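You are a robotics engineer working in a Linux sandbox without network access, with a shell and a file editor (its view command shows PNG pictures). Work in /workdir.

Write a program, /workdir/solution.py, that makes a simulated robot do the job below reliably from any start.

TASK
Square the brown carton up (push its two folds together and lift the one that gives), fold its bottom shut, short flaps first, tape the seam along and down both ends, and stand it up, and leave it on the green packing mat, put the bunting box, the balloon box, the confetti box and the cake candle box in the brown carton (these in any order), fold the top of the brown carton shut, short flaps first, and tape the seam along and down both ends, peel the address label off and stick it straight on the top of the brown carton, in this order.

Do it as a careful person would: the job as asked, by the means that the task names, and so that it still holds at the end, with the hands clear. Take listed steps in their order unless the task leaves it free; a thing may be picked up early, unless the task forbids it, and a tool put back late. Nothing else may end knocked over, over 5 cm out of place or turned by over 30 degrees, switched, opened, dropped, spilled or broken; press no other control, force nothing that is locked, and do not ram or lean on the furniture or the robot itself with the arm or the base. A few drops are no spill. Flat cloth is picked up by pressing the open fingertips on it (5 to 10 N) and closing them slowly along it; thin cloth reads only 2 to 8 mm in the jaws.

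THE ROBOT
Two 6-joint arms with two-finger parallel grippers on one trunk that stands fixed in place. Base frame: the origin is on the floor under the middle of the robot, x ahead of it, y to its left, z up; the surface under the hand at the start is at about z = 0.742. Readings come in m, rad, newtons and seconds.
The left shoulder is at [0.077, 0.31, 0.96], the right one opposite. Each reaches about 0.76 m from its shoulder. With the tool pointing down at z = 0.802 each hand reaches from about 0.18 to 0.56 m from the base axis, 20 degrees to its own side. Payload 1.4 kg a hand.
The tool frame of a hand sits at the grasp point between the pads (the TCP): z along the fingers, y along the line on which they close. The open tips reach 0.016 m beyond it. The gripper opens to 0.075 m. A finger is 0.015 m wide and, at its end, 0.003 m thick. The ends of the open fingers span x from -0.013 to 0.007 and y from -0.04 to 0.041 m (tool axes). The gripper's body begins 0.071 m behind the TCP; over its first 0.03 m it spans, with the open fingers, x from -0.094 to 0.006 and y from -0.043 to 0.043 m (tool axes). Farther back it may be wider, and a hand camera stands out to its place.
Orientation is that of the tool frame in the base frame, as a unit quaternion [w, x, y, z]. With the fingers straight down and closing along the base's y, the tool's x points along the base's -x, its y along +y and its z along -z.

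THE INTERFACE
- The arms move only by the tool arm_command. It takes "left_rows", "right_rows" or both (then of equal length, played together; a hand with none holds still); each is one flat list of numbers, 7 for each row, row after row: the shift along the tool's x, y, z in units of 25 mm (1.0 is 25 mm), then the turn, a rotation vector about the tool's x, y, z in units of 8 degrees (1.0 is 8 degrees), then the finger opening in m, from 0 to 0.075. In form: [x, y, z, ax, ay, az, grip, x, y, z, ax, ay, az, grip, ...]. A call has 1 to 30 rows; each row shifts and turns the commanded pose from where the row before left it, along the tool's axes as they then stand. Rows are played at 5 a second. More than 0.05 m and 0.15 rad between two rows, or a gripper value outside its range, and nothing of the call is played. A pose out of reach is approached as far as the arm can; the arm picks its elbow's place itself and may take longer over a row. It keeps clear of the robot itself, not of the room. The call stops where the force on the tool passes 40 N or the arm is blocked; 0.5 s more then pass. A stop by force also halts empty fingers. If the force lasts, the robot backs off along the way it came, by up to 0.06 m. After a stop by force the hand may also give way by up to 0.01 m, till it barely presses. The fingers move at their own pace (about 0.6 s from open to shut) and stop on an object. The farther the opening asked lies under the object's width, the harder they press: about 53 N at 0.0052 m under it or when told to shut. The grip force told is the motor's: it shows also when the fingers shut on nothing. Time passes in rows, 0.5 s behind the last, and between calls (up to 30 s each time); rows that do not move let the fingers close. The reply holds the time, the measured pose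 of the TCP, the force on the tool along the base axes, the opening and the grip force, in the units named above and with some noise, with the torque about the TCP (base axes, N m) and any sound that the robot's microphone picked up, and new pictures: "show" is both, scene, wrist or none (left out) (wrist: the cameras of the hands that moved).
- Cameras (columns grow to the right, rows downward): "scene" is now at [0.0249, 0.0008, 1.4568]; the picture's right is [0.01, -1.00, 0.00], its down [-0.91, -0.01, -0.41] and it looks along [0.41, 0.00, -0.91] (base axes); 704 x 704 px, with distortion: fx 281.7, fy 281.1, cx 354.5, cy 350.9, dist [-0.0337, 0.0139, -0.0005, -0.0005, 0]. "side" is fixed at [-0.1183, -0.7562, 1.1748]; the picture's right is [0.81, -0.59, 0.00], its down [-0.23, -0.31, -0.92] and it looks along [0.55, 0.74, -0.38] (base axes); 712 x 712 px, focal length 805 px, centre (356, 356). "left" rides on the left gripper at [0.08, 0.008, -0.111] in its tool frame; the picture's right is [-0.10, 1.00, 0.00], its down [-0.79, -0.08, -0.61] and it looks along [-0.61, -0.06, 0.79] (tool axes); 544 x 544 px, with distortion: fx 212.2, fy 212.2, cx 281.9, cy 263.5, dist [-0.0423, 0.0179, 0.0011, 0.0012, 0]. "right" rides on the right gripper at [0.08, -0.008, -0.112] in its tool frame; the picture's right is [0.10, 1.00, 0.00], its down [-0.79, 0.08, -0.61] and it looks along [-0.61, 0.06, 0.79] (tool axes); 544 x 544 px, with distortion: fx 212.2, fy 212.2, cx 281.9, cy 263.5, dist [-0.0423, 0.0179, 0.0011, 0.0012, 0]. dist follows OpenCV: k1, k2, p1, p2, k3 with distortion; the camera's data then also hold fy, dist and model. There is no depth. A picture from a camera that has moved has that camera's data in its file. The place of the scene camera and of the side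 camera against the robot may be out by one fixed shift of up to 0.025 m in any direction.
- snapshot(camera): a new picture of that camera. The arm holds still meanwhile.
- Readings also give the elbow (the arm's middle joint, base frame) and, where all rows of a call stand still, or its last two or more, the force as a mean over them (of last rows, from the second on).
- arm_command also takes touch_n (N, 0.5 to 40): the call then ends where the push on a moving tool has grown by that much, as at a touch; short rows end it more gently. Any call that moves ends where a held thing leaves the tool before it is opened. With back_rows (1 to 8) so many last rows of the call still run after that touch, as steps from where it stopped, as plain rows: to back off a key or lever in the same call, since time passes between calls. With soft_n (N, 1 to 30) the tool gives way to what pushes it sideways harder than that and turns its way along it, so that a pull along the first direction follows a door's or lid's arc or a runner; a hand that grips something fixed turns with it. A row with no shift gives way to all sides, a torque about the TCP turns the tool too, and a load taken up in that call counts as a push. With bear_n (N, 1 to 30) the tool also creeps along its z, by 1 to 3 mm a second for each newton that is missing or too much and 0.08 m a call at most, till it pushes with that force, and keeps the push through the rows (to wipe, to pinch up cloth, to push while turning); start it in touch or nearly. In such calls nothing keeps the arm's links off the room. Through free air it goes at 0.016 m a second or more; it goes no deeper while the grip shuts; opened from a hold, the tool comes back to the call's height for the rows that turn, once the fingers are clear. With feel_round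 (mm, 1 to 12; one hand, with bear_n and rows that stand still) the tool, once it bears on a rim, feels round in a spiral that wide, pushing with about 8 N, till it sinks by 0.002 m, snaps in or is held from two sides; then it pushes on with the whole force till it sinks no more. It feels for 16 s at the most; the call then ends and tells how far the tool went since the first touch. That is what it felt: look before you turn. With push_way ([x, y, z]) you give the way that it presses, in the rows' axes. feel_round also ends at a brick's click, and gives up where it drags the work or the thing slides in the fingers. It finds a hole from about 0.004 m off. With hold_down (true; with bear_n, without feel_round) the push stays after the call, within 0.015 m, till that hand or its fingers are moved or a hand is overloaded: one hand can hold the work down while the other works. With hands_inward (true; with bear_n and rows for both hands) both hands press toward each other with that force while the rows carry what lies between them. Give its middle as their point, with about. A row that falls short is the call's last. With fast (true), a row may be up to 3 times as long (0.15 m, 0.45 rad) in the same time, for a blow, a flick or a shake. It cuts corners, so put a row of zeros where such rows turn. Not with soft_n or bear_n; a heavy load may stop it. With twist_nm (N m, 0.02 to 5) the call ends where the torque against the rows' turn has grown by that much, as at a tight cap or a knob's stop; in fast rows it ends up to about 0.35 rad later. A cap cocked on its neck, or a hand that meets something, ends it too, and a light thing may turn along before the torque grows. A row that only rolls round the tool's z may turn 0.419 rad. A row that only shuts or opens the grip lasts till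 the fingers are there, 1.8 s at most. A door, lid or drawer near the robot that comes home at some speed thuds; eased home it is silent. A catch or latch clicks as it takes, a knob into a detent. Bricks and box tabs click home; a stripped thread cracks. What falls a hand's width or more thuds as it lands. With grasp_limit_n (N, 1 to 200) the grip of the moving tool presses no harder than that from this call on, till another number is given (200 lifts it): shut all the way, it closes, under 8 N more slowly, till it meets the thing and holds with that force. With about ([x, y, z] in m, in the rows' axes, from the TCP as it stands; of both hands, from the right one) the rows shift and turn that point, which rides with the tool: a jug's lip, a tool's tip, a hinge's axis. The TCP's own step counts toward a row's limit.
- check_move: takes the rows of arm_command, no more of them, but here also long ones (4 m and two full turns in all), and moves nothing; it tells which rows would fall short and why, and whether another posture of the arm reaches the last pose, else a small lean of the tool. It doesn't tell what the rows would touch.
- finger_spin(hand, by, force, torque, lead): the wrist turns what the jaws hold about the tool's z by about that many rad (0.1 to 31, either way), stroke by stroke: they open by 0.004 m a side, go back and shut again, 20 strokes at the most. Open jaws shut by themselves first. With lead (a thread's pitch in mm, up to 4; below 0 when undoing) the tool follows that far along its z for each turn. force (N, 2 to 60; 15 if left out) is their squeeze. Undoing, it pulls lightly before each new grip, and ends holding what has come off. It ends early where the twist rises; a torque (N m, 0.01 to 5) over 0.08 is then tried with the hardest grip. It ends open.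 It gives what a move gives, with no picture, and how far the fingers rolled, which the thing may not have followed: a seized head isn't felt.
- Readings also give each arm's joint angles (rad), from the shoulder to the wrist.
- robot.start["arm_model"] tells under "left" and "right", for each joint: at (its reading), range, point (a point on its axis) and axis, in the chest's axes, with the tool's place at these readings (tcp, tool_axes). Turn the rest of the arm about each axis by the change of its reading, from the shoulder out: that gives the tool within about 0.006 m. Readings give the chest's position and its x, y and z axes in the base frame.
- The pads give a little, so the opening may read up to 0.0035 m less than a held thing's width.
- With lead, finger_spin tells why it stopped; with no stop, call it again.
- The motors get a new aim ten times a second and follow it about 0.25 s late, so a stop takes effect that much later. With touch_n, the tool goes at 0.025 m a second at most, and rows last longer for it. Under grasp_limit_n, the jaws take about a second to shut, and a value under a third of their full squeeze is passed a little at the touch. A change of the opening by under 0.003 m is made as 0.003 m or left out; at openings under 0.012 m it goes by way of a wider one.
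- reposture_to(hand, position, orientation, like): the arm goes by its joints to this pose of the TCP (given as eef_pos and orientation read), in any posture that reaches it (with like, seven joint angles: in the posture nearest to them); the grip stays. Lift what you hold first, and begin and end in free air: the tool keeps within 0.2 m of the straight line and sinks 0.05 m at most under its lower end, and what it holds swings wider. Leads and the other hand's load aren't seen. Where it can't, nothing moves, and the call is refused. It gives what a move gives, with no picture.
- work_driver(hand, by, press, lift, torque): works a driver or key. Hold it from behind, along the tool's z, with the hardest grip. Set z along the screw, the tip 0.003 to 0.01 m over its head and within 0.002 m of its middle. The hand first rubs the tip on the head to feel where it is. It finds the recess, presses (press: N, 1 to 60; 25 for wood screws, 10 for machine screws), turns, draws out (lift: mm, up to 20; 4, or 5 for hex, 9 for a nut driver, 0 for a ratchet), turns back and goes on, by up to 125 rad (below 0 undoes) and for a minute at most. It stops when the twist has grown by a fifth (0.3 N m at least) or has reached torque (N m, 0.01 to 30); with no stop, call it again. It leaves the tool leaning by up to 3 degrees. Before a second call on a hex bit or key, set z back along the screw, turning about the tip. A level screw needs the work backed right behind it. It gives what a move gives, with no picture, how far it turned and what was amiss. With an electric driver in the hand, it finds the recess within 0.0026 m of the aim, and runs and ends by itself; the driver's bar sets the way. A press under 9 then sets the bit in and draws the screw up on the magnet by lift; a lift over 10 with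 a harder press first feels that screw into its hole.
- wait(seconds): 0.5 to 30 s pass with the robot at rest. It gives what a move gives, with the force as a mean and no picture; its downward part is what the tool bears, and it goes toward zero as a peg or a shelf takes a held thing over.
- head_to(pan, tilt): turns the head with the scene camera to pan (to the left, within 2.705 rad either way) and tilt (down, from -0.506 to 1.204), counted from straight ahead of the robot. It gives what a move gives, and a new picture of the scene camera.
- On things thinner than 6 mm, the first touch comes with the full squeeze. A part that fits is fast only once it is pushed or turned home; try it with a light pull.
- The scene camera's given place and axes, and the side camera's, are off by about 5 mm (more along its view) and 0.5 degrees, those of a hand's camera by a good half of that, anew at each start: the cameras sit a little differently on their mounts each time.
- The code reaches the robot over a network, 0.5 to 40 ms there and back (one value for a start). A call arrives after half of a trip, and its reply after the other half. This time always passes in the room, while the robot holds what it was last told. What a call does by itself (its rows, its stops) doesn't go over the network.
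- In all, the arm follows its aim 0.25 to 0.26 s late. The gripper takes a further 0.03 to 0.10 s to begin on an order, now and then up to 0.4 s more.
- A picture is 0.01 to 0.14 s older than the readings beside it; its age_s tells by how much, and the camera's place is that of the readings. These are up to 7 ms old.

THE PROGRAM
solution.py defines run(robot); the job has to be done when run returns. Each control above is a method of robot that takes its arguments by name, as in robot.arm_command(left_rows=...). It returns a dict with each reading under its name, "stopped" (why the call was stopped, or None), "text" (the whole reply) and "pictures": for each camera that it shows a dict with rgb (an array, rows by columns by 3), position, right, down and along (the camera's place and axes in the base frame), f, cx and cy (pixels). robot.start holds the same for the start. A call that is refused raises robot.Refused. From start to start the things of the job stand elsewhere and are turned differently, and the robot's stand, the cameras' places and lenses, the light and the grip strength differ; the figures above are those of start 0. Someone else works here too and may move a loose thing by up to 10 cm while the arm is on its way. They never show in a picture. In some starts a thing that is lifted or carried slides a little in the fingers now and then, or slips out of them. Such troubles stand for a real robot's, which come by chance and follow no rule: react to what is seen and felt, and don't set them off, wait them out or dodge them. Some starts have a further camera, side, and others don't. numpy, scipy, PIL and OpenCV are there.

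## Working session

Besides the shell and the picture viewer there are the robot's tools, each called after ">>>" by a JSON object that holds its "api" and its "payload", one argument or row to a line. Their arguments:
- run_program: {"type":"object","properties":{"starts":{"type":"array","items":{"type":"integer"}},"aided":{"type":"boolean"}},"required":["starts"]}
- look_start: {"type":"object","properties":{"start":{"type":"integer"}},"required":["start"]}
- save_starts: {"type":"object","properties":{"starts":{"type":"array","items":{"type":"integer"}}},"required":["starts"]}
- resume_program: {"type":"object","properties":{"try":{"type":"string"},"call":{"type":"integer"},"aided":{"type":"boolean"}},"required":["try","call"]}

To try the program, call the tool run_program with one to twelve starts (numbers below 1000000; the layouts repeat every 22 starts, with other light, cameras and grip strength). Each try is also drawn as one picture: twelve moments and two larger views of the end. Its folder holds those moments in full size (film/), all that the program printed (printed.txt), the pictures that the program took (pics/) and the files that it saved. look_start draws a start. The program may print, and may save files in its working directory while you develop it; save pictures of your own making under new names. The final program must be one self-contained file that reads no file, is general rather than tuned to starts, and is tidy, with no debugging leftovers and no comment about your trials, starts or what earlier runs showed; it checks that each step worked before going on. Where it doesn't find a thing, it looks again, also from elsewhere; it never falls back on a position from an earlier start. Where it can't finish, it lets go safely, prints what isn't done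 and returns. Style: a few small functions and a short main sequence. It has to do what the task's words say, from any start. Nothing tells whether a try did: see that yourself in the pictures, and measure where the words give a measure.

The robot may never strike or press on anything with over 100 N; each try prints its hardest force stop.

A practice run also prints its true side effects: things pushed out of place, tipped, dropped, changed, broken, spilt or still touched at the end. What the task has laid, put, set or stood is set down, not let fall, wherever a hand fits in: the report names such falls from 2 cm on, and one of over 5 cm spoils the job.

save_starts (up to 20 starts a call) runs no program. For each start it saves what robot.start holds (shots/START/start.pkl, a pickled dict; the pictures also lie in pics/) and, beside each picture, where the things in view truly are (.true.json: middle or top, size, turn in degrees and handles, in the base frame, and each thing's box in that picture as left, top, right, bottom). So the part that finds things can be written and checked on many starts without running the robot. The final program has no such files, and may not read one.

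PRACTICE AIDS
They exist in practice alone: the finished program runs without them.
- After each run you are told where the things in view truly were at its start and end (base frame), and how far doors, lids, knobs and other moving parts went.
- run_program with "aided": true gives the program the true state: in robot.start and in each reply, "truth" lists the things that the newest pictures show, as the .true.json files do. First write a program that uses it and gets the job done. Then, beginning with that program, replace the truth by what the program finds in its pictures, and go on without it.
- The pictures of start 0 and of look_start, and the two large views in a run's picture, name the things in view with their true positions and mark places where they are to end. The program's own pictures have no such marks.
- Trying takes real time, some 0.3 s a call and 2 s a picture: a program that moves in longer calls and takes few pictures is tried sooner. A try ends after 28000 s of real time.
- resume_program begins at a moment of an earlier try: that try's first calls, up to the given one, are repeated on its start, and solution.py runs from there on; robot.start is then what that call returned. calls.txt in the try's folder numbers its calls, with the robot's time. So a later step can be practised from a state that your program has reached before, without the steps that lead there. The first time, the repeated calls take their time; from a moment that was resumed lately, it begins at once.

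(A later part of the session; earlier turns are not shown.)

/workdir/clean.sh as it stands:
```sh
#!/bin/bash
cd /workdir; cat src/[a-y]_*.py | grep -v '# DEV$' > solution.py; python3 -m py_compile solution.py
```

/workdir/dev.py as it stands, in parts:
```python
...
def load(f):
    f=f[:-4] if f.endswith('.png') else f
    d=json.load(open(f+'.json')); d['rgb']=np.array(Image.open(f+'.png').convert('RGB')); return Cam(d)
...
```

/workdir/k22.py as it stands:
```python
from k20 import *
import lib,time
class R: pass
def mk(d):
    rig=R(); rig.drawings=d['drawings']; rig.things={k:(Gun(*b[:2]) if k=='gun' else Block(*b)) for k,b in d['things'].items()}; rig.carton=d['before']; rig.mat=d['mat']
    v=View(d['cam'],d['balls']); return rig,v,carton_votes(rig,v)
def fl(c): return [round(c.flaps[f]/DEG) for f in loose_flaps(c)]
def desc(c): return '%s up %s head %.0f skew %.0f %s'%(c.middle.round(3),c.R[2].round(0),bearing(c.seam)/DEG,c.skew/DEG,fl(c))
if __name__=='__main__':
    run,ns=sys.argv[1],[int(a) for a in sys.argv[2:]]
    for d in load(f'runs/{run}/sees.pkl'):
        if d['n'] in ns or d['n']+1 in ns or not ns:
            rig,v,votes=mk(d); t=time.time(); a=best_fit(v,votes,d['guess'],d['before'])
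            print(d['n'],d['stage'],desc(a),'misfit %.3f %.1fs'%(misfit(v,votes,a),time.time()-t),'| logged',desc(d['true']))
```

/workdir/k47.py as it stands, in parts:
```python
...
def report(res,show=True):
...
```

```bash
cd /workdir && cat src/j_gun.py
```

```text
# ---------------------------------------------------------------- the tape gun

ROLLER, GUN_CENTRE, GUN_WEIGHT = V(0.1415, -0.0505, 0), V(0.02, -0.005, 0), 3.9
ROLL, END, DEPTH = 0.012, LONG / 2 + BOARD, 0.055  # the roller's radius, the seam's half length, the tape's way down a wall
AIMS = (0.003, 0.01, -0.005)  # how far aside of the seam the first strip and any further ones are aimed
GUN = np.array([(f, -0.0175, 0, 0.019) for f in (-0.138, -0.11, -0.08, -0.05, -0.02)]
               + [(0.04 + 0.03 * np.cos(a), 0.008 + 0.03 * np.sin(a), 0, 0.029) for a in np.arange(8) * np.pi / 4]
               + [(f, l, z, 0.014) for f, l in ((0.1415, -0.0505), (0.115, -0.03)) for z in (-0.014, 0.014)])


def gun_balls(p, R):
    return np.column_stack([p + GUN[:, :3] @ R.T, GUN[:, 3]])


def handle_width(gun):
    return 0.03 if gun.roll % 180 else 0.022


def gun_grips(gun):
    """Ways to grip the handle from above that keep the hand off the rest of the gun, as poses in the gun's own frame."""
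    for along, facing, pitch in product((-0.07, -0.09, -0.11), (0, 180), (90, 80, 70, 60, 50)):
        p, R = V(along, HANDLE[1], 0), rot(-gun.roll * DEG * X) @ lean(facing, pitch)
        body = balls("right", (gun.p + gun.R @ p, gun.R @ R), 0.036)
        if min(apart(body, gun_balls(gun.p, gun.R)[5:]), gun.parts[-1].clearance(body)) > 0.002:
            yield p, R


def plan_gun(rig, blocks, grips, places):
    """The right hand's poses as it takes the gun by one of these grips, and as it lays it down at one of these places."""
    hand, gun, around = rig.right, rig.things["gun"], all_but(rig, "gun") + blocks

    def ways(spare):
        for place, (p, R) in product(places, grips):
            pick, put = ((g.p + g.R @ p, g.R @ R, handle_width(gun) + spare) for g in (gun, place))
            yield [pick, put, raised(pick, 0.06), leaving(put)]

    wide, narrow = (choose(hand, ways(spare), around, enough=0.015) for spare in (0.028, 0.014))
    return (wide if margin(hand, wide, around) > min(0.005, margin(hand, narrow, around) - 0.001) else narrow)[:2]


def take_gun(rig, blocks, pose):
    """Grip the gun's handle at this pose; tells where the hand then sits in the gun's frame."""
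    hand, gun = rig.right, rig.things["gun"]
    least, trust = (0.12, 0.5) if gun.roll else (0.45, 1)  # a gun that has rolled over shows less plainly
    pick = (pose[0] + trust * reach_for(rig, hand, "gun", pose, blocks, least), *pose[1:])
    rig.move({hand: [raised(pick, 0.038), pick]}, speed=0.08, rest=1)
    say('   handle', gun.roll, rig.grip(hand, 0.0, grasp_limit_n=200)) if gun.roll else 0  # DEV
    if abs(rig.grip(hand, 0.0, grasp_limit_n=200) - handle_width(gun)) > (0.007 if gun.roll else 0.004):
        raise Failed("the fingers missed the gun's handle")
    p, R = V(*pose[0][:2], hand.pose[0][2]), pose[1]
    del rig.things["gun"]
    hand.hold(gun_balls((gun.p - p) @ R, R.T @ gun.R), GUN_WEIGHT, (gun.p + gun.R @ GUN_CENTRE - p) @ R, pose)
    return (p - gun.p) @ gun.R, gun.R.T @ R


def red_in_hand(rig):
    """The largest red patch that the right hand's camera sees."""
    view = View(Camera(rig.call("snapshot", camera="right")["pictures"]["right"]))
    patch = view.patch("red", True)
    return ~view.bare if patch is None else patch


def check_seat(rig, seat):
    """Make sure that the hand's camera still sees the gun's hub where it saw it first."""
    now = red_in_hand(rig)
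    say('   seat %.3f' % ((now & seat).sum() / max(1, (now | seat).sum())), seat.sum(), now.sum())  # DEV
    if (now & seat).sum() <= 0.9 * (now | seat).sum():
        raise Failed("the gun has slid in the fingers")


def gun_room(rig, gun, blocks):
    """The room between the gun, if it lay so, and the other things or the table's edges."""
    body = gun_balls(gun.p, gun.R)
    edge = (V(0.38, 0.7) - abs(body[:, :2] - rig.mat[:2] - (0.15, 0))).min()
    return min(edge, *[block.clearance(body) for block in all_but(rig, "gun") + blocks])


def stopovers(rig, blocks, goal):
    """Free places near goal where the gun can be laid on its way there, rolled on toward its right side."""
    roll = {0: 0, 90: 40, 180: 258, 270: 320}[rig.things["gun"].roll]
    places = [lying_gun(goal.handle + V(x, y, 0), goal.yaw + turn * DEG, roll) for turn in sorted(range(-150, 181, 30), key=abs)
              for x, y in product((0, 0.05, -0.05, 0.1, 0.15), (0, 0.05, -0.05, 0.1, -0.1))]
    return [place for place in places if gun_room(rig, place, blocks) > 0.025]


def drag_gun(rig, carton):
    """Draw the gun, with the fingertips on its roll of tape, till its handle is easier to reach."""
    gun, hand, blocks = rig.things["gun"], rig.right, carton.blocks()
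    tape = gun.p + TAPE @ gun.R.T
    spot, least = V(*tape.mean(0)[:2], tape[:, 2].max() + 0.002), min(gun_room(rig, gun, blocks), 0.008) - 0.002
    steps = [length * level(heading * DEG) for length in (0.04, 0.08, 0.12, 0.16) for heading in range(0, 360, 20)]
    steps = [step for step in steps if all(gun_room(rig, Gun(gun.p + step * t, gun.R), blocks) > least for t in (0.25, 0.5, 0.75, 1))]
    steps.sort(key=lambda step: np.linalg.norm((gun.handle + step)[:2] - (0.45, -0.36)))
    path = choose(hand, (dragging(spot, step, R, 11) for step in steps[:8] for R in leanings(hand, spot, (70, 55, 40, 30), (0, 30, -30))),
                  all_but(rig, "gun") + blocks, enough=0.012)
    say('   drag gun', (path[3][0] - path[1][0]) * 1000)  # DEV
    rig.travel(hand, path[0], blocks)
    rig.move({hand: path[1:]}, speed=0.05)
    rig.things["gun"] = Gun(gun.p + path[3][0] - path[1][0], gun.R)
    return carton


def carry_gun(rig, carton, pick, put):
    gun, blocks, turn = rig.things["gun"], carton.blocks(), put[1] @ pick[1].T
    take_gun(rig, blocks, pick)
    rig.move({rig.right: [raised(pick, 0.06)[:2]]}, speed=0.08)
    set_down(rig, rig.right, put, blocks)
    laid = Gun(put[0] + turn @ (gun.p - pick[0]), turn @ gun.R)
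    rig.things["gun"] = lying_gun(laid.handle, laid.yaw, laid.roll)
    return carton


def move_gun(rig, carton, goal):
    """Lay the gun like goal or, where no one grip will do for that, bring it a step nearer."""
    gun, blocks = rig.things["gun"], carton.blocks()
    for places in ([] if gun.roll else [goal], stopovers(rig, blocks, goal)):
        try:
            poses = plan_gun(rig, blocks, list(gun_grips(gun)), places)
        except Failed:
            continue
        return carry_gun(rig, carton, *poses)
    return drag_gun(rig, carton)


def gun_pose(grip, roller, s, rise, force=0 * Z):
    """The hand's pose that presses the roller on a point with a force, the handle leading along s and raised by rise degrees."""
    nose, left = -s * np.cos(rise * DEG) - Z * np.sin(rise * DEG), Z * np.cos(rise * DEG) - s * np.sin(rise * DEG)
    G = np.column_stack([nose, left, cross(nose, left)])
    p = roller + G @ (grip[0] - ROLLER)
    return p, G @ grip[1], 0.0, np.r_[force, cross(roller - p, force)]


def roller_of(hand):
    return hand.body(hand.pose)[-4:-2, :3].mean(0)


class Strip:
    """One run of the held gun over the carton, aimed so far aside of the seam; the left hand holds the carton meanwhile."""

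    def __init__(self, rig, carton, aside):
        self.rig, self.carton, self.grip, self.sounds = rig, carton, None, []
        self.s, self.away, self.facing = carton.seam, cross(carton.seam, Z), rig.left.pose[1]
        self.top = carton.top + aside * self.away

    def hold(self, along, force, height=0.004):
        """The left hand's pose with one fingertip on each long flap."""
        return pushing(tips(self.carton.top + along * self.s + height * Z, self.facing, 0.034), -force * Z)

    def roll(self, along, height, rise, onward=0.0, down=0.0):
        """The right hand's pose that has the roller there, pressing onward and down."""
        return gun_pose(self.grip, self.top + along * self.s + height * Z, self.s, rise, onward * self.s - down * Z)

    def stretch(self, *legs, reached=-np.inf):
        """Go these legs, steer the roller back into its lane after each, and note what was heard."""
        rig, right = self.rig, self.rig.right
        for leg in legs:
            rig.move(leg, speed=0.04)
            right.trim = right.trim - 0.8 * self.away * ((roller_of(right) - self.top) @ self.away)
        self.sounds.append(set(rig.heard))
        rig.heard.clear()
        if (roller_of(right) - self.top) @ self.s < reached - 0.018:
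            raise Failed("the roller is stuck")

    def up_first_wall(self):
        rig, right, roll = self.rig, self.rig.right, self.roll
        rig.move({right: [roll(-END - ROLL, -DEPTH, 95), roll(-END - ROLL, -DEPTH, 95, 5.5)]}, speed=0.04, rest=2)
        wall = roller_of(right)
        rig.heard.clear()
        rig.move({right: [roll(-END - ROLL, 0, 90, 5.5), roll(-END - 0.008, 0.01, 88, 3)]}, speed=0.04)
        for height in (0.001, 0.004, 0.007, 0.01):
            rig.move({right: [roll(-END - 0.004, ROLL + height, 86, 1.5), roll(0.016 - END, ROLL + height, 83, 1)]}, speed=0.04)
            if (roller_of(right) - wall) @ self.s > 0.011:
                break
        else:
            raise Failed("the roller doesn't get over the edge")
        rig.heard.discard("snap")
        self.stretch({right: [roll(0.016 - END, ROLL, 83, 1, 3.5), roll(0.026 - END, ROLL, 80, 0.8, 5.5)]}, reached=0.026 - END)

    def to_middle(self):
        """Roll on to the middle of the seam while the left hand gives way, and then take that hand off."""
        rig, (left, right), roll, hold = self.rig, self.rig.hands, self.roll, self.hold
        self.stretch({right: [roll(-0.065, ROLL, 75, 0, 7)]}, {right: [roll(-0.035, ROLL, 70, 0, 7)], left: [hold(0.055, 9)]},
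                     {right: [roll(0, ROLL, 70, 0, 7)], left: [hold(0.095, 9)]}, reached=-0.005)
        rig.move({left: [hold(0.1, 0, 0.01), hold(0.2, 0)]}, speed=0.1)
        rig.travel(left, overhead(left), self.carton.blocks())

    def round_last_edge(self, rise):
        roll = self.roll
        return [roll(END - 0.012, ROLL, rise, 0, 6), roll(END, ROLL, rise, 0, 4.5), roll(END + 0.011, 0.007, rise, 0, 1.5),
                roll(END + ROLL + 0.002, -0.008, rise), *[roll(END + ROLL, -down, rise, -5.5) for down in (0.015, 0.035, DEPTH + 0.005)]]

    def down_last_wall(self):
        """Finish the seam, go down the last wall and tip the gun to cut; tells whether the strip seems whole.

        It does if it was heard to unwind on each stretch, didn't snap on the way, and the roller got far enough down."""
        rig, (left, right), roll, sounds = self.rig, self.rig.hands, self.roll, self.sounds
        finish = choose(right, [self.round_last_edge(rise) for rise in (22, 27, 32)], list(rig.things.values()), enough=0.02)
        self.stretch({right: [roll(0.03, ROLL, 55, 0, 6.5)]}, {right: [roll(0.062, ROLL, 40, 0, 6.5)]}, {right: finish[:1]},
                     reached=END - 0.012)
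        spots = [along * self.s - across * self.away for across in (0.055, 0.062) for along in (0, 0.03, -0.03)]
        release = hold_down(rig, self.carton, spots, finish + [right.command(pose) for pose in finish])
        self.stretch({right: finish[1:-2]})
        self.stretch({right: finish[-2:-1]})
        rig.move({right: finish[-1:]}, speed=0.04)
        whole = ("snap" not in set.union(*sounds) and all("rip" in heard for heard in sounds[:3] + [sounds[4] | rig.heard])
                 and (self.top - roller_of(right))[2] > DEPTH - 0.015)
        say('   strip', whole, sounds, rig.heard, 'last z %.0f' % ((roller_of(right) - self.top)[2] * 1000))  # DEV
        rig.move({right: [roll(END + ROLL + 0.02, -DEPTH, 27)]}, speed=0.04)
        rig.move({left: release}, speed=0.1)
        rig.travel(left, overhead(left), self.carton.blocks())
        rig.move({right: [roll(END + 0.045, -DEPTH - 0.005, 52), roll(END + 0.05, 0.07, 55), roll(0, 0.07, 65)]}, speed=0.1)
        return whole


def tape(rig, carton, aside):
    """Roll one strip up the right wall, along the seam and down the left wall; the left hand starts on the two long flaps."""
    (left, right), blocks = rig.hands, carton.blocks()
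    gun, strip = rig.things["gun"], Strip(rig, carton, aside)
    rig.move({left: [strip.hold(0.08, 9), strip.hold(0, 9), strip.hold(0, 20)]}, speed=0.06)
    lying = plan_gun(rig, blocks, [(HANDLE, lean(180, 90))], [gun])[0]
    strip.grip = take_gun(rig, blocks, lying)
    seat = red_in_hand(rig)
    rig.move({right: [raised(lying, 0.1)[:2]]}, speed=0.1)
    ready = strip.roll(-END - 0.04, -DEPTH, 90)
    rig.travel(right, ready[:3], blocks)
    rig.settle({right: ready}, within=0.002)
    gun_log(rig, carton, aside)  # DEV
    check_seat(rig, seat)
    strip.up_first_wall()
    strip.to_middle()
    gun_log(rig, carton, aside)  # DEV
    rig.whole_strip = strip.down_last_wall()
    set_down(rig, right, lying, blocks)
    rig.things["gun"] = gun
    return carton
```

```bash
cd /workdir && ls runs/107_start82 runs/107_start82/film 2>/dev/null | head -40; cat runs/107_start82/printed.txt | head -30; grep -n "stop\|heard" runs/107_start82/calls.txt | cut -c1-250 | head -40; cat /tmp/ridge.txt
```

```text
runs/107_start82:
calls.txt
film.png
printed.txt
solution.py
a move was stopped: looking again
a move was stopped: looking again
the bunting box has moved: looking again
a move was stopped: looking again
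a move was stopped: looking again
there is no room for the right hand: looking again
there is no room for the right hand: looking again
there is no room for the right hand: looking again
there is no room for the right hand: looking again
there is no room for the right hand: looking again
there is no room for the right hand: looking again
there is no room for the right hand: looking again
there is no room for the right hand: looking again
there is no room for the right hand: looking again
there is no room for the right hand: looking again
there is no room for the right hand: looking again
there is no room for the right hand: looking again
there is no room for the right hand: looking again
there is no room for the right hand: looking again
there is no room for the right hand: looking again
there is no room for the right hand: looking again
there is no room for the right hand: looking again
there is no room for the right hand: looking again
there is no room for the right hand: looking again
there is no room for the right hand: looking again
there is no room for the right hand: looking again
there is no room for the right hand: looking again
there is no room for the right hand: looking again
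there is no room for the right hand: looking again
there is no room for the right hand: looking again
```

View /workdir/runs/107_start82/film.png

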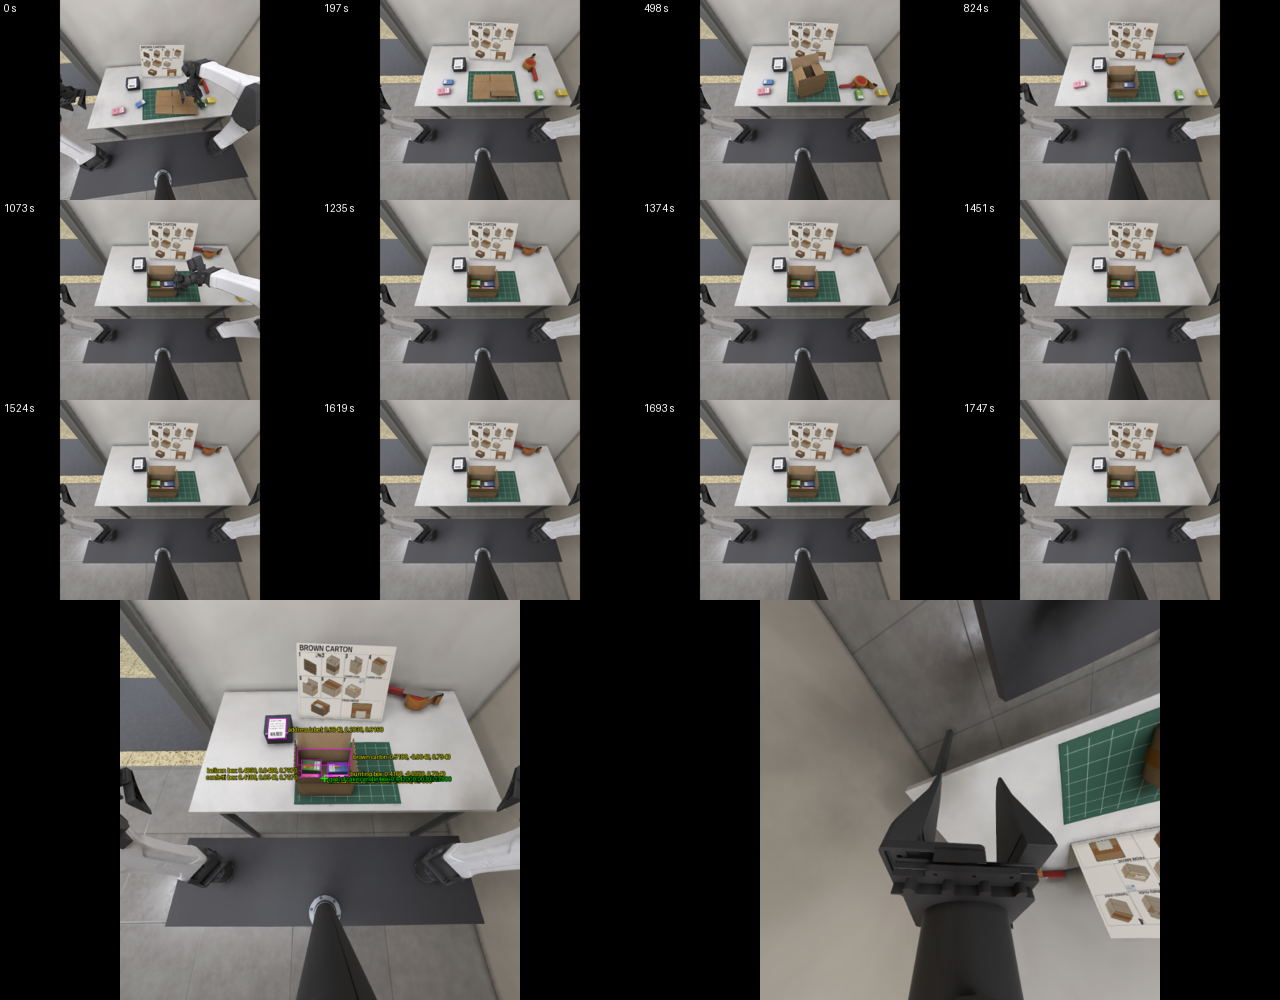

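```bash
cd /workdir && head -5 runs/107_start82/calls.txt | cut -c1-200; wc -l runs/107_start82/calls.txt; grep -n "reposture\|head_to" runs/107_start82/calls.txt | cut -c1-100 | head -30; tail -3 runs/107_start82/printed.txt
```

```text
1 2.4 s arm_command
2 3.5 s head_to
3 7.4 s arm_command
4 7.4 s snapshot
5 9.7 s arm_command
489 runs/107_start82/calls.txt
2:2 3.5 s head_to
37:37 59.5 s reposture_to
39:39 63.0 s reposture_to
294:294 658.3 s reposture_to
296:296 663.2 s reposture_to
385:385 901.5 s reposture_to
387:387 905.4 s reposture_to
427:427 1038.8 s reposture_to
429:429 1041.4 s reposture_to
there is no room for the right hand: looking again
there is no room for the right hand: looking again
Stopped, because too many tries. Not done: closing and taping its top; sticking the label on; putting the gun back.
```

```bash
cd /workdir && sed -n 255,300p runs/107_start82/calls.txt | tr '\n' ';'; echo; grep -n "tape" runs/108_start82/trace.txt | head -45 | cut -c1-210; cat /tmp/ridge.txt
```

```text
255 582.6 s arm_command;256 583.6 s arm_command;257 584.5 s arm_command;258 584.5 s snapshot;259 586.3 s arm_command;260 587.5 s arm_command;261 587.5 s snapshot;262 589.4 s arm_command;263 593.6 s arm_command;264 594.5 s arm_command;265 595.4 s arm_command;266 595.5 s snapshot;267 597.5 s arm_command;268 600.0 s arm_command;269 601.6 s arm_command;270 603.3 s arm_command;271 604.9 s arm_command;272 606.6 s arm_command;273 608.2 s arm_command;274 610.1 s arm_command;275 613.0 s arm_command;276 615.5 s arm_command;277 618.1 s arm_command;278 620.8 s arm_command;279 625.7 s arm_command;280 628.7 s arm_command;281 631.0 s arm_command;282 632.2 s arm_command;283 633.5 s arm_command;284 635.1 s arm_command;285 636.8 s arm_command;286 641.1 s arm_command;287 645.9 s arm_command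;288 648.6 s arm_command;289 649.9 s arm_command;290 651.5 s arm_command;291 652.6 s arm_command;292 654.2 s arm_command;293 657.6 s arm_command;294 658.3 s reposture_to;295 662.5 s arm_command;296 663.2 s reposture_to;297 663.3 s snapshot;298 668.1 s snapshot;299 672.1 s arm_command;300 675.7 s arm_command;
310:310 621s close/seal/tape rows14 | L tip [460 -59 912] f [-1  0 20] o 0.0340 
315:315 629s seal/tape/take_gun rows5 | R tip [ 470 -428  750] f [-1  0  0] o 0.0498 
316:316 631s tape/take_gun/grip rows2 | R tip [ 470 -428  750] f [0 1 2] o 0.0218 
317:317 0s seal/tape/red_in_hand snapshot right 
318:318 632s close/seal/tape rows6 | R tip [ 469 -428  847] f [ 2  0 -5] o 0.0218 roller s -525 x -181 z -56 rise 1 tq 0.28 tilt -89.4 yaw 0.5 
319:319 637s seal/tape/travel rows18 | R tip [ 545 -228 1053] f [ 1  1 -4] o 0.0218 roller s -148 x 4 z -54 rise 90 tq 0.04 tilt -0.1 yaw -0.0 
320:320 638s seal/tape/settle rows2 | R tip [ 545 -227 1053] f [ 1  0 -4] o 0.0218 roller s -148 x 4 z -54 rise 90 tq 0.09 tilt -0.1 yaw 0.1 
321:321 0s seal/tape/gun_log snapshot scene 
322:322 0s seal/tape/gun_log snapshot side 
323:323 0s tape/check_seat/red_in_hand snapshot right 
324:324 640s seal/tape/up_first_wall rows7 | R tip [ 540 -213 1050] f [ 0 -6 -5] o 0.0218 roller s -116 x 3 z -54 rise 95 tq -0.99 tilt -0.2 yaw 0.7 
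325:325 642s seal/tape/up_first_wall rows10 | R tip [ 529 -180 1120] f [ 0  0 -5] o 0.0218 roller s -94 x 3 z 13 rise 92 tq 0.08 tilt 0.2 yaw 2.5 heard: rip
326:326 644s seal/tape/up_first_wall rows5 | R tip [ 518 -147 1125] f [ 1  0 -4] o 0.0218 roller s -82 x 5 z 16 rise 85 tq 0.14 tilt 0.4 yaw 1.3 
327:327 646s tape/up_first_wall/stretch rows6 | R tip [ 512 -132 1119] f [-2 -2  3] o 0.0218 roller s -78 x -0 z 9 rise 81 tq 0.07 tilt -0.7 yaw 0.6 heard: rip
328:328 647s tape/to_middle/stretch rows5 | R tip [ 506 -102 1118] f [ 0 -1  2] o 0.0218 roller s -69 x 3 z 9 rise 74 tq -0.11 tilt -0.7 yaw -0.1 
329:329 649s tape/to_middle/stretch rows6 | L tip [449 -12 921] f [0 0 9] o 0.0340 | R tip [ 492  -59 1116] f [ 0 -1  2] o 0.0218 roller s -41 x 3 z 9 rise 69 tq -0.19 tilt -0.6 yaw -0.3 heard: rip
330:330 651s tape/to_middle/stretch rows5 | L tip [436  26 922] f [ 0  0 10] o 0.0340 | R tip [ 482  -26 1116] f [-1 -2  2] o 0.0218 roller s -7 x 3 z 10 rise 69 tq -0.21 tilt -0.6 yaw -0.4 heard: rip
331:331 653s seal/tape/to_middle rows8 | L tip [406 128 924] f [1 0 0] o 0.0340 
332:332 656s tape/to_middle/travel rows11 | L tip [ 373  416 1191] f [ 0 -1 -2] o 0.0000 
333:333 0s seal/tape/gun_log snapshot scene 
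334:334 0s seal/tape/gun_log snapshot side 
335:335 658s tape/down_last_wall/stretch rows10 | R tip [ 457   49 1102] f [ 0 -3  3] o 0.0218 roller s 25 x 4 z 12 rise 54 tq -0.52 tilt -0.2 yaw -0.0 heard: rip, rip
336:336 661s tape/down_last_wall/stretch rows10 | R tip [ 435  119 1078] f [ 0 -3  4] o 0.0218 roller s 59 x 4 z 13 rise 39 tq -0.71 tilt -0.3 yaw 0.1 heard: rip
337:337 664s tape/down_last_wall/stretch rows11 | R tip [ 412  189 1034] f [ 0 -2  3] o 0.0218 roller s 94 x 4 z 15 rise 21 tq -0.79 tilt -0.0 yaw 0.0 heard: rip
339:339 672s tape/down_last_wall/hold_down rows12 | L tip [407 -76 915] f [-1  1 22] o 0.0000 
340:340 674s tape/down_last_wall/stretch rows9 | R tip [ 406  207 1007] f [-1  3 -3] o 0.0218 roller s 112 x -2 z -10 rise 20 tq 0.65 tilt -0.2 yaw -1.6 heard: rip
341:341 675s tape/down_last_wall/stretch rows3 | R tip [409 207 988] f [-2  4 -3] o 0.0218 roller s 111 x 1 z -29 rise 21 tq 0.65 tilt -0.1 yaw -1.8 
342:342 676s seal/tape/down_last_wall rows4 | R tip [410 208 963] f [-2  4 -3] o 0.0218 roller s 111 x 2 z -53 rise 21 tq 0.62 tilt -0.2 yaw -2.0 heard: rip
343:343 678s seal/tape/down_last_wall rows5 | R tip [406 224 979] f [ 1  0 -5] o 0.0218 roller s 140 x 9 z -56 rise 27 tq 0.33 tilt 0.4 yaw -0.2 
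344:344 680s seal/tape/down_last_wall rows6 | L tip [414 -81 963] f [-1  0 -1] o 0.0000 
345:345 684s tape/down_last_wall/travel rows17 | L tip [ 374  415 1192] f [ 1  1 -1] o 0.0000 
346:346 689s seal/tape/down_last_wall rows21 | R tip [ 479   -7 1180] f [ 0  1 -4] o 0.0218 roller s 1 x 11 z 76 rise 65 tq 0.21 tilt 0.8 yaw -0.1 heard: snap
347:347 694s tape/set_down/travel rows20 | R tip [ 472 -427  813] f [ 0  0 -4] o 0.0218 roller s -525 x -180 z -88 rise -0 tq 0.33 tilt 89.7 yaw 0.2 
348:348 694s tape/set_down/settle rows2 | R tip [ 472 -428  813] f [-1  0 -4] o 0.0218 roller s -525 x -180 z -88 rise -0 tq 0.28 tilt 89.7 yaw 0.2 
349:349 695s tape/set_down/settle rows2 | R tip [ 470 -428  809] f [ 0  0 -4] o 0.0218 roller s -525 x -181 z -91 rise -0 tq 0.29 tilt 89.8 yaw 0.1 
350:350 697s seal/tape/set_down rows4 | R tip [ 473 -441  760] f [0 2 2] o 0.0218 roller s -536 x -182 z -129 rise -4 tq -0.53 tilt -86.2 yaw -3.7 
351:351 698s seal/tape/set_down rows3 | R tip [ 471 -439  751] f [-2  2  3] o 0.0218 
352:352 699s tape/set_down/grip rows2 | R tip [ 472 -430  748] f [0 0 1] o 0.0498 
353:353 700s seal/tape/set_down rows3 | R tip [ 471 -429  804] f [ 1  0 -1] o 0.0498 
570:570 1207s close/seal/tape rows14 | L tip [457 -52 843] f [ 0  0 21] o 0.0340 
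575:575 1216s seal/tape/take_gun rows5 | R tip [ 471 -441  749] f [0 0 1] o 0.0505 
576:576 1217s tape/take_gun/grip rows2 | R tip [ 470 -440  749] f [0 0 1] o 0.0218 
577:577 0s seal/tape/red_in_hand snapshot right 
578:578 1218s close/seal/tape rows6 | R tip [ 471 -441  847] f [-1  1 -5] o 0.0218 roller s -552 x -163 z 20 rise 0 tq 0.30 tilt 89.6 yaw -0.4 
579:579 1224s seal/tape/travel rows22 | R tip [ 537 -221  983] f [ 1 -1 -3] o 0.0218 roller s -146 x 4 z -50 rise 90 tq 0.11 tilt -0.1 yaw 0.6 
```

```bash
cd /workdir && for i in $(seq 50); do [ -s /tmp/ridge.txt ] && break; sleep 10; done; cat /tmp/ridge.txt; python3 - <<'E'
from k47 import *
a={r['f']:r for r in pickle.load(open('ds/res_base.pk','rb'))}; b=pickle.load(open('ds/res_ridge.pk','rb'))
report([a[r['f']] for r in b],False)
E
```

```text
openB 54 x -0.2/1.2/3.1 y 0.8/1.3/6.1 yaw 0.1/0.2/0.7 skew -0.1/0.4/2.4 flaps ['-0.2/1.1/4.1', '-0.2/1.7/4.6', '0.2/0.7/2.6', '-0.8/4.4/24.4'] near>7: 0 t 3.0
openT 65 x 1.3/0.9/4.7 y 0.3/0.9/2.8 yaw -0.0/0.3/0.7 skew 0.0/0.0/0.0 flaps ['0.2/0.9/4.5', '0.1/0.5/1.5', '-0.2/0.8/3.0', '-0.1/0.9/4.4'] near>7: 0 t 8.7
   1325 108_start82 221 fold_right openB [-2.  2.  0.] -0 2 [  0.  -5.   3. -24.] [0, -35, 0, 2] 0.015
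openB 54 x -0.3/1.2/2.9 y 0.9/1.5/6.3 yaw 0.0/0.1/0.3 skew 0.0/0.0/0.0 flaps ['-0.0/0.3/2.3', '0.0/0.0/0.0', '-0.0/0.0/0.2', '0.0/0.0/0.0'] near>7: 0 t 2.8
openT 65 x 1.3/0.9/4.5 y 0.2/0.8/2.5 yaw 0.0/0.0/0.0 skew 0.0/0.0/0.0 flaps ['0.0/0.0/0.0', '0.0/0.0/0.0', '0.0/0.0/0.0', '0.0/0.0/0.0'] near>7: 0 t 9.2
```

```bash
cd /workdir && timeout 300 python3 k18.py 2>&1 | tail -4; ./clean.sh; python3 /tmp/unused.py; wc -l solution.py; cp solution.py keep/solution_112.py; rm -rf keep/src_112; cp -r src keep/src_112
```

```text
18 [0.435 0.   ] 3s 1; 6; 6; 2; 5; 5; 1; 1
19 [ 0.435 -0.05 ] 4s 2; 5; 6; 2; 5; 5; 1; 1
20 [0.485 0.   ] 3s 1; 5; 6; 2; 5; 5; 1; 1
21 [0.485 0.05 ] 4s 2; 5; 6; 2; 5; 5; 1; 1
unused ['run']
dups []
undefined set()
attrs stored never read set()
longest lines [138, 138, 138, 138, 138, 138, 138, 138, 139, 139, 140, 140] over 140: 0
long functions [(26, 'spread'), (26, 'stow'), (26, 'stroke'), (27, 'play'), (28, 'stick'), (29, 'fold_left'), (30, 'squeeze'), (32, 'fit_to_mat'), (34, 'fold_walls'), (39, 'raise_flap')]
no docstring ['carry_gun', 'run']
2360 solution.py
```

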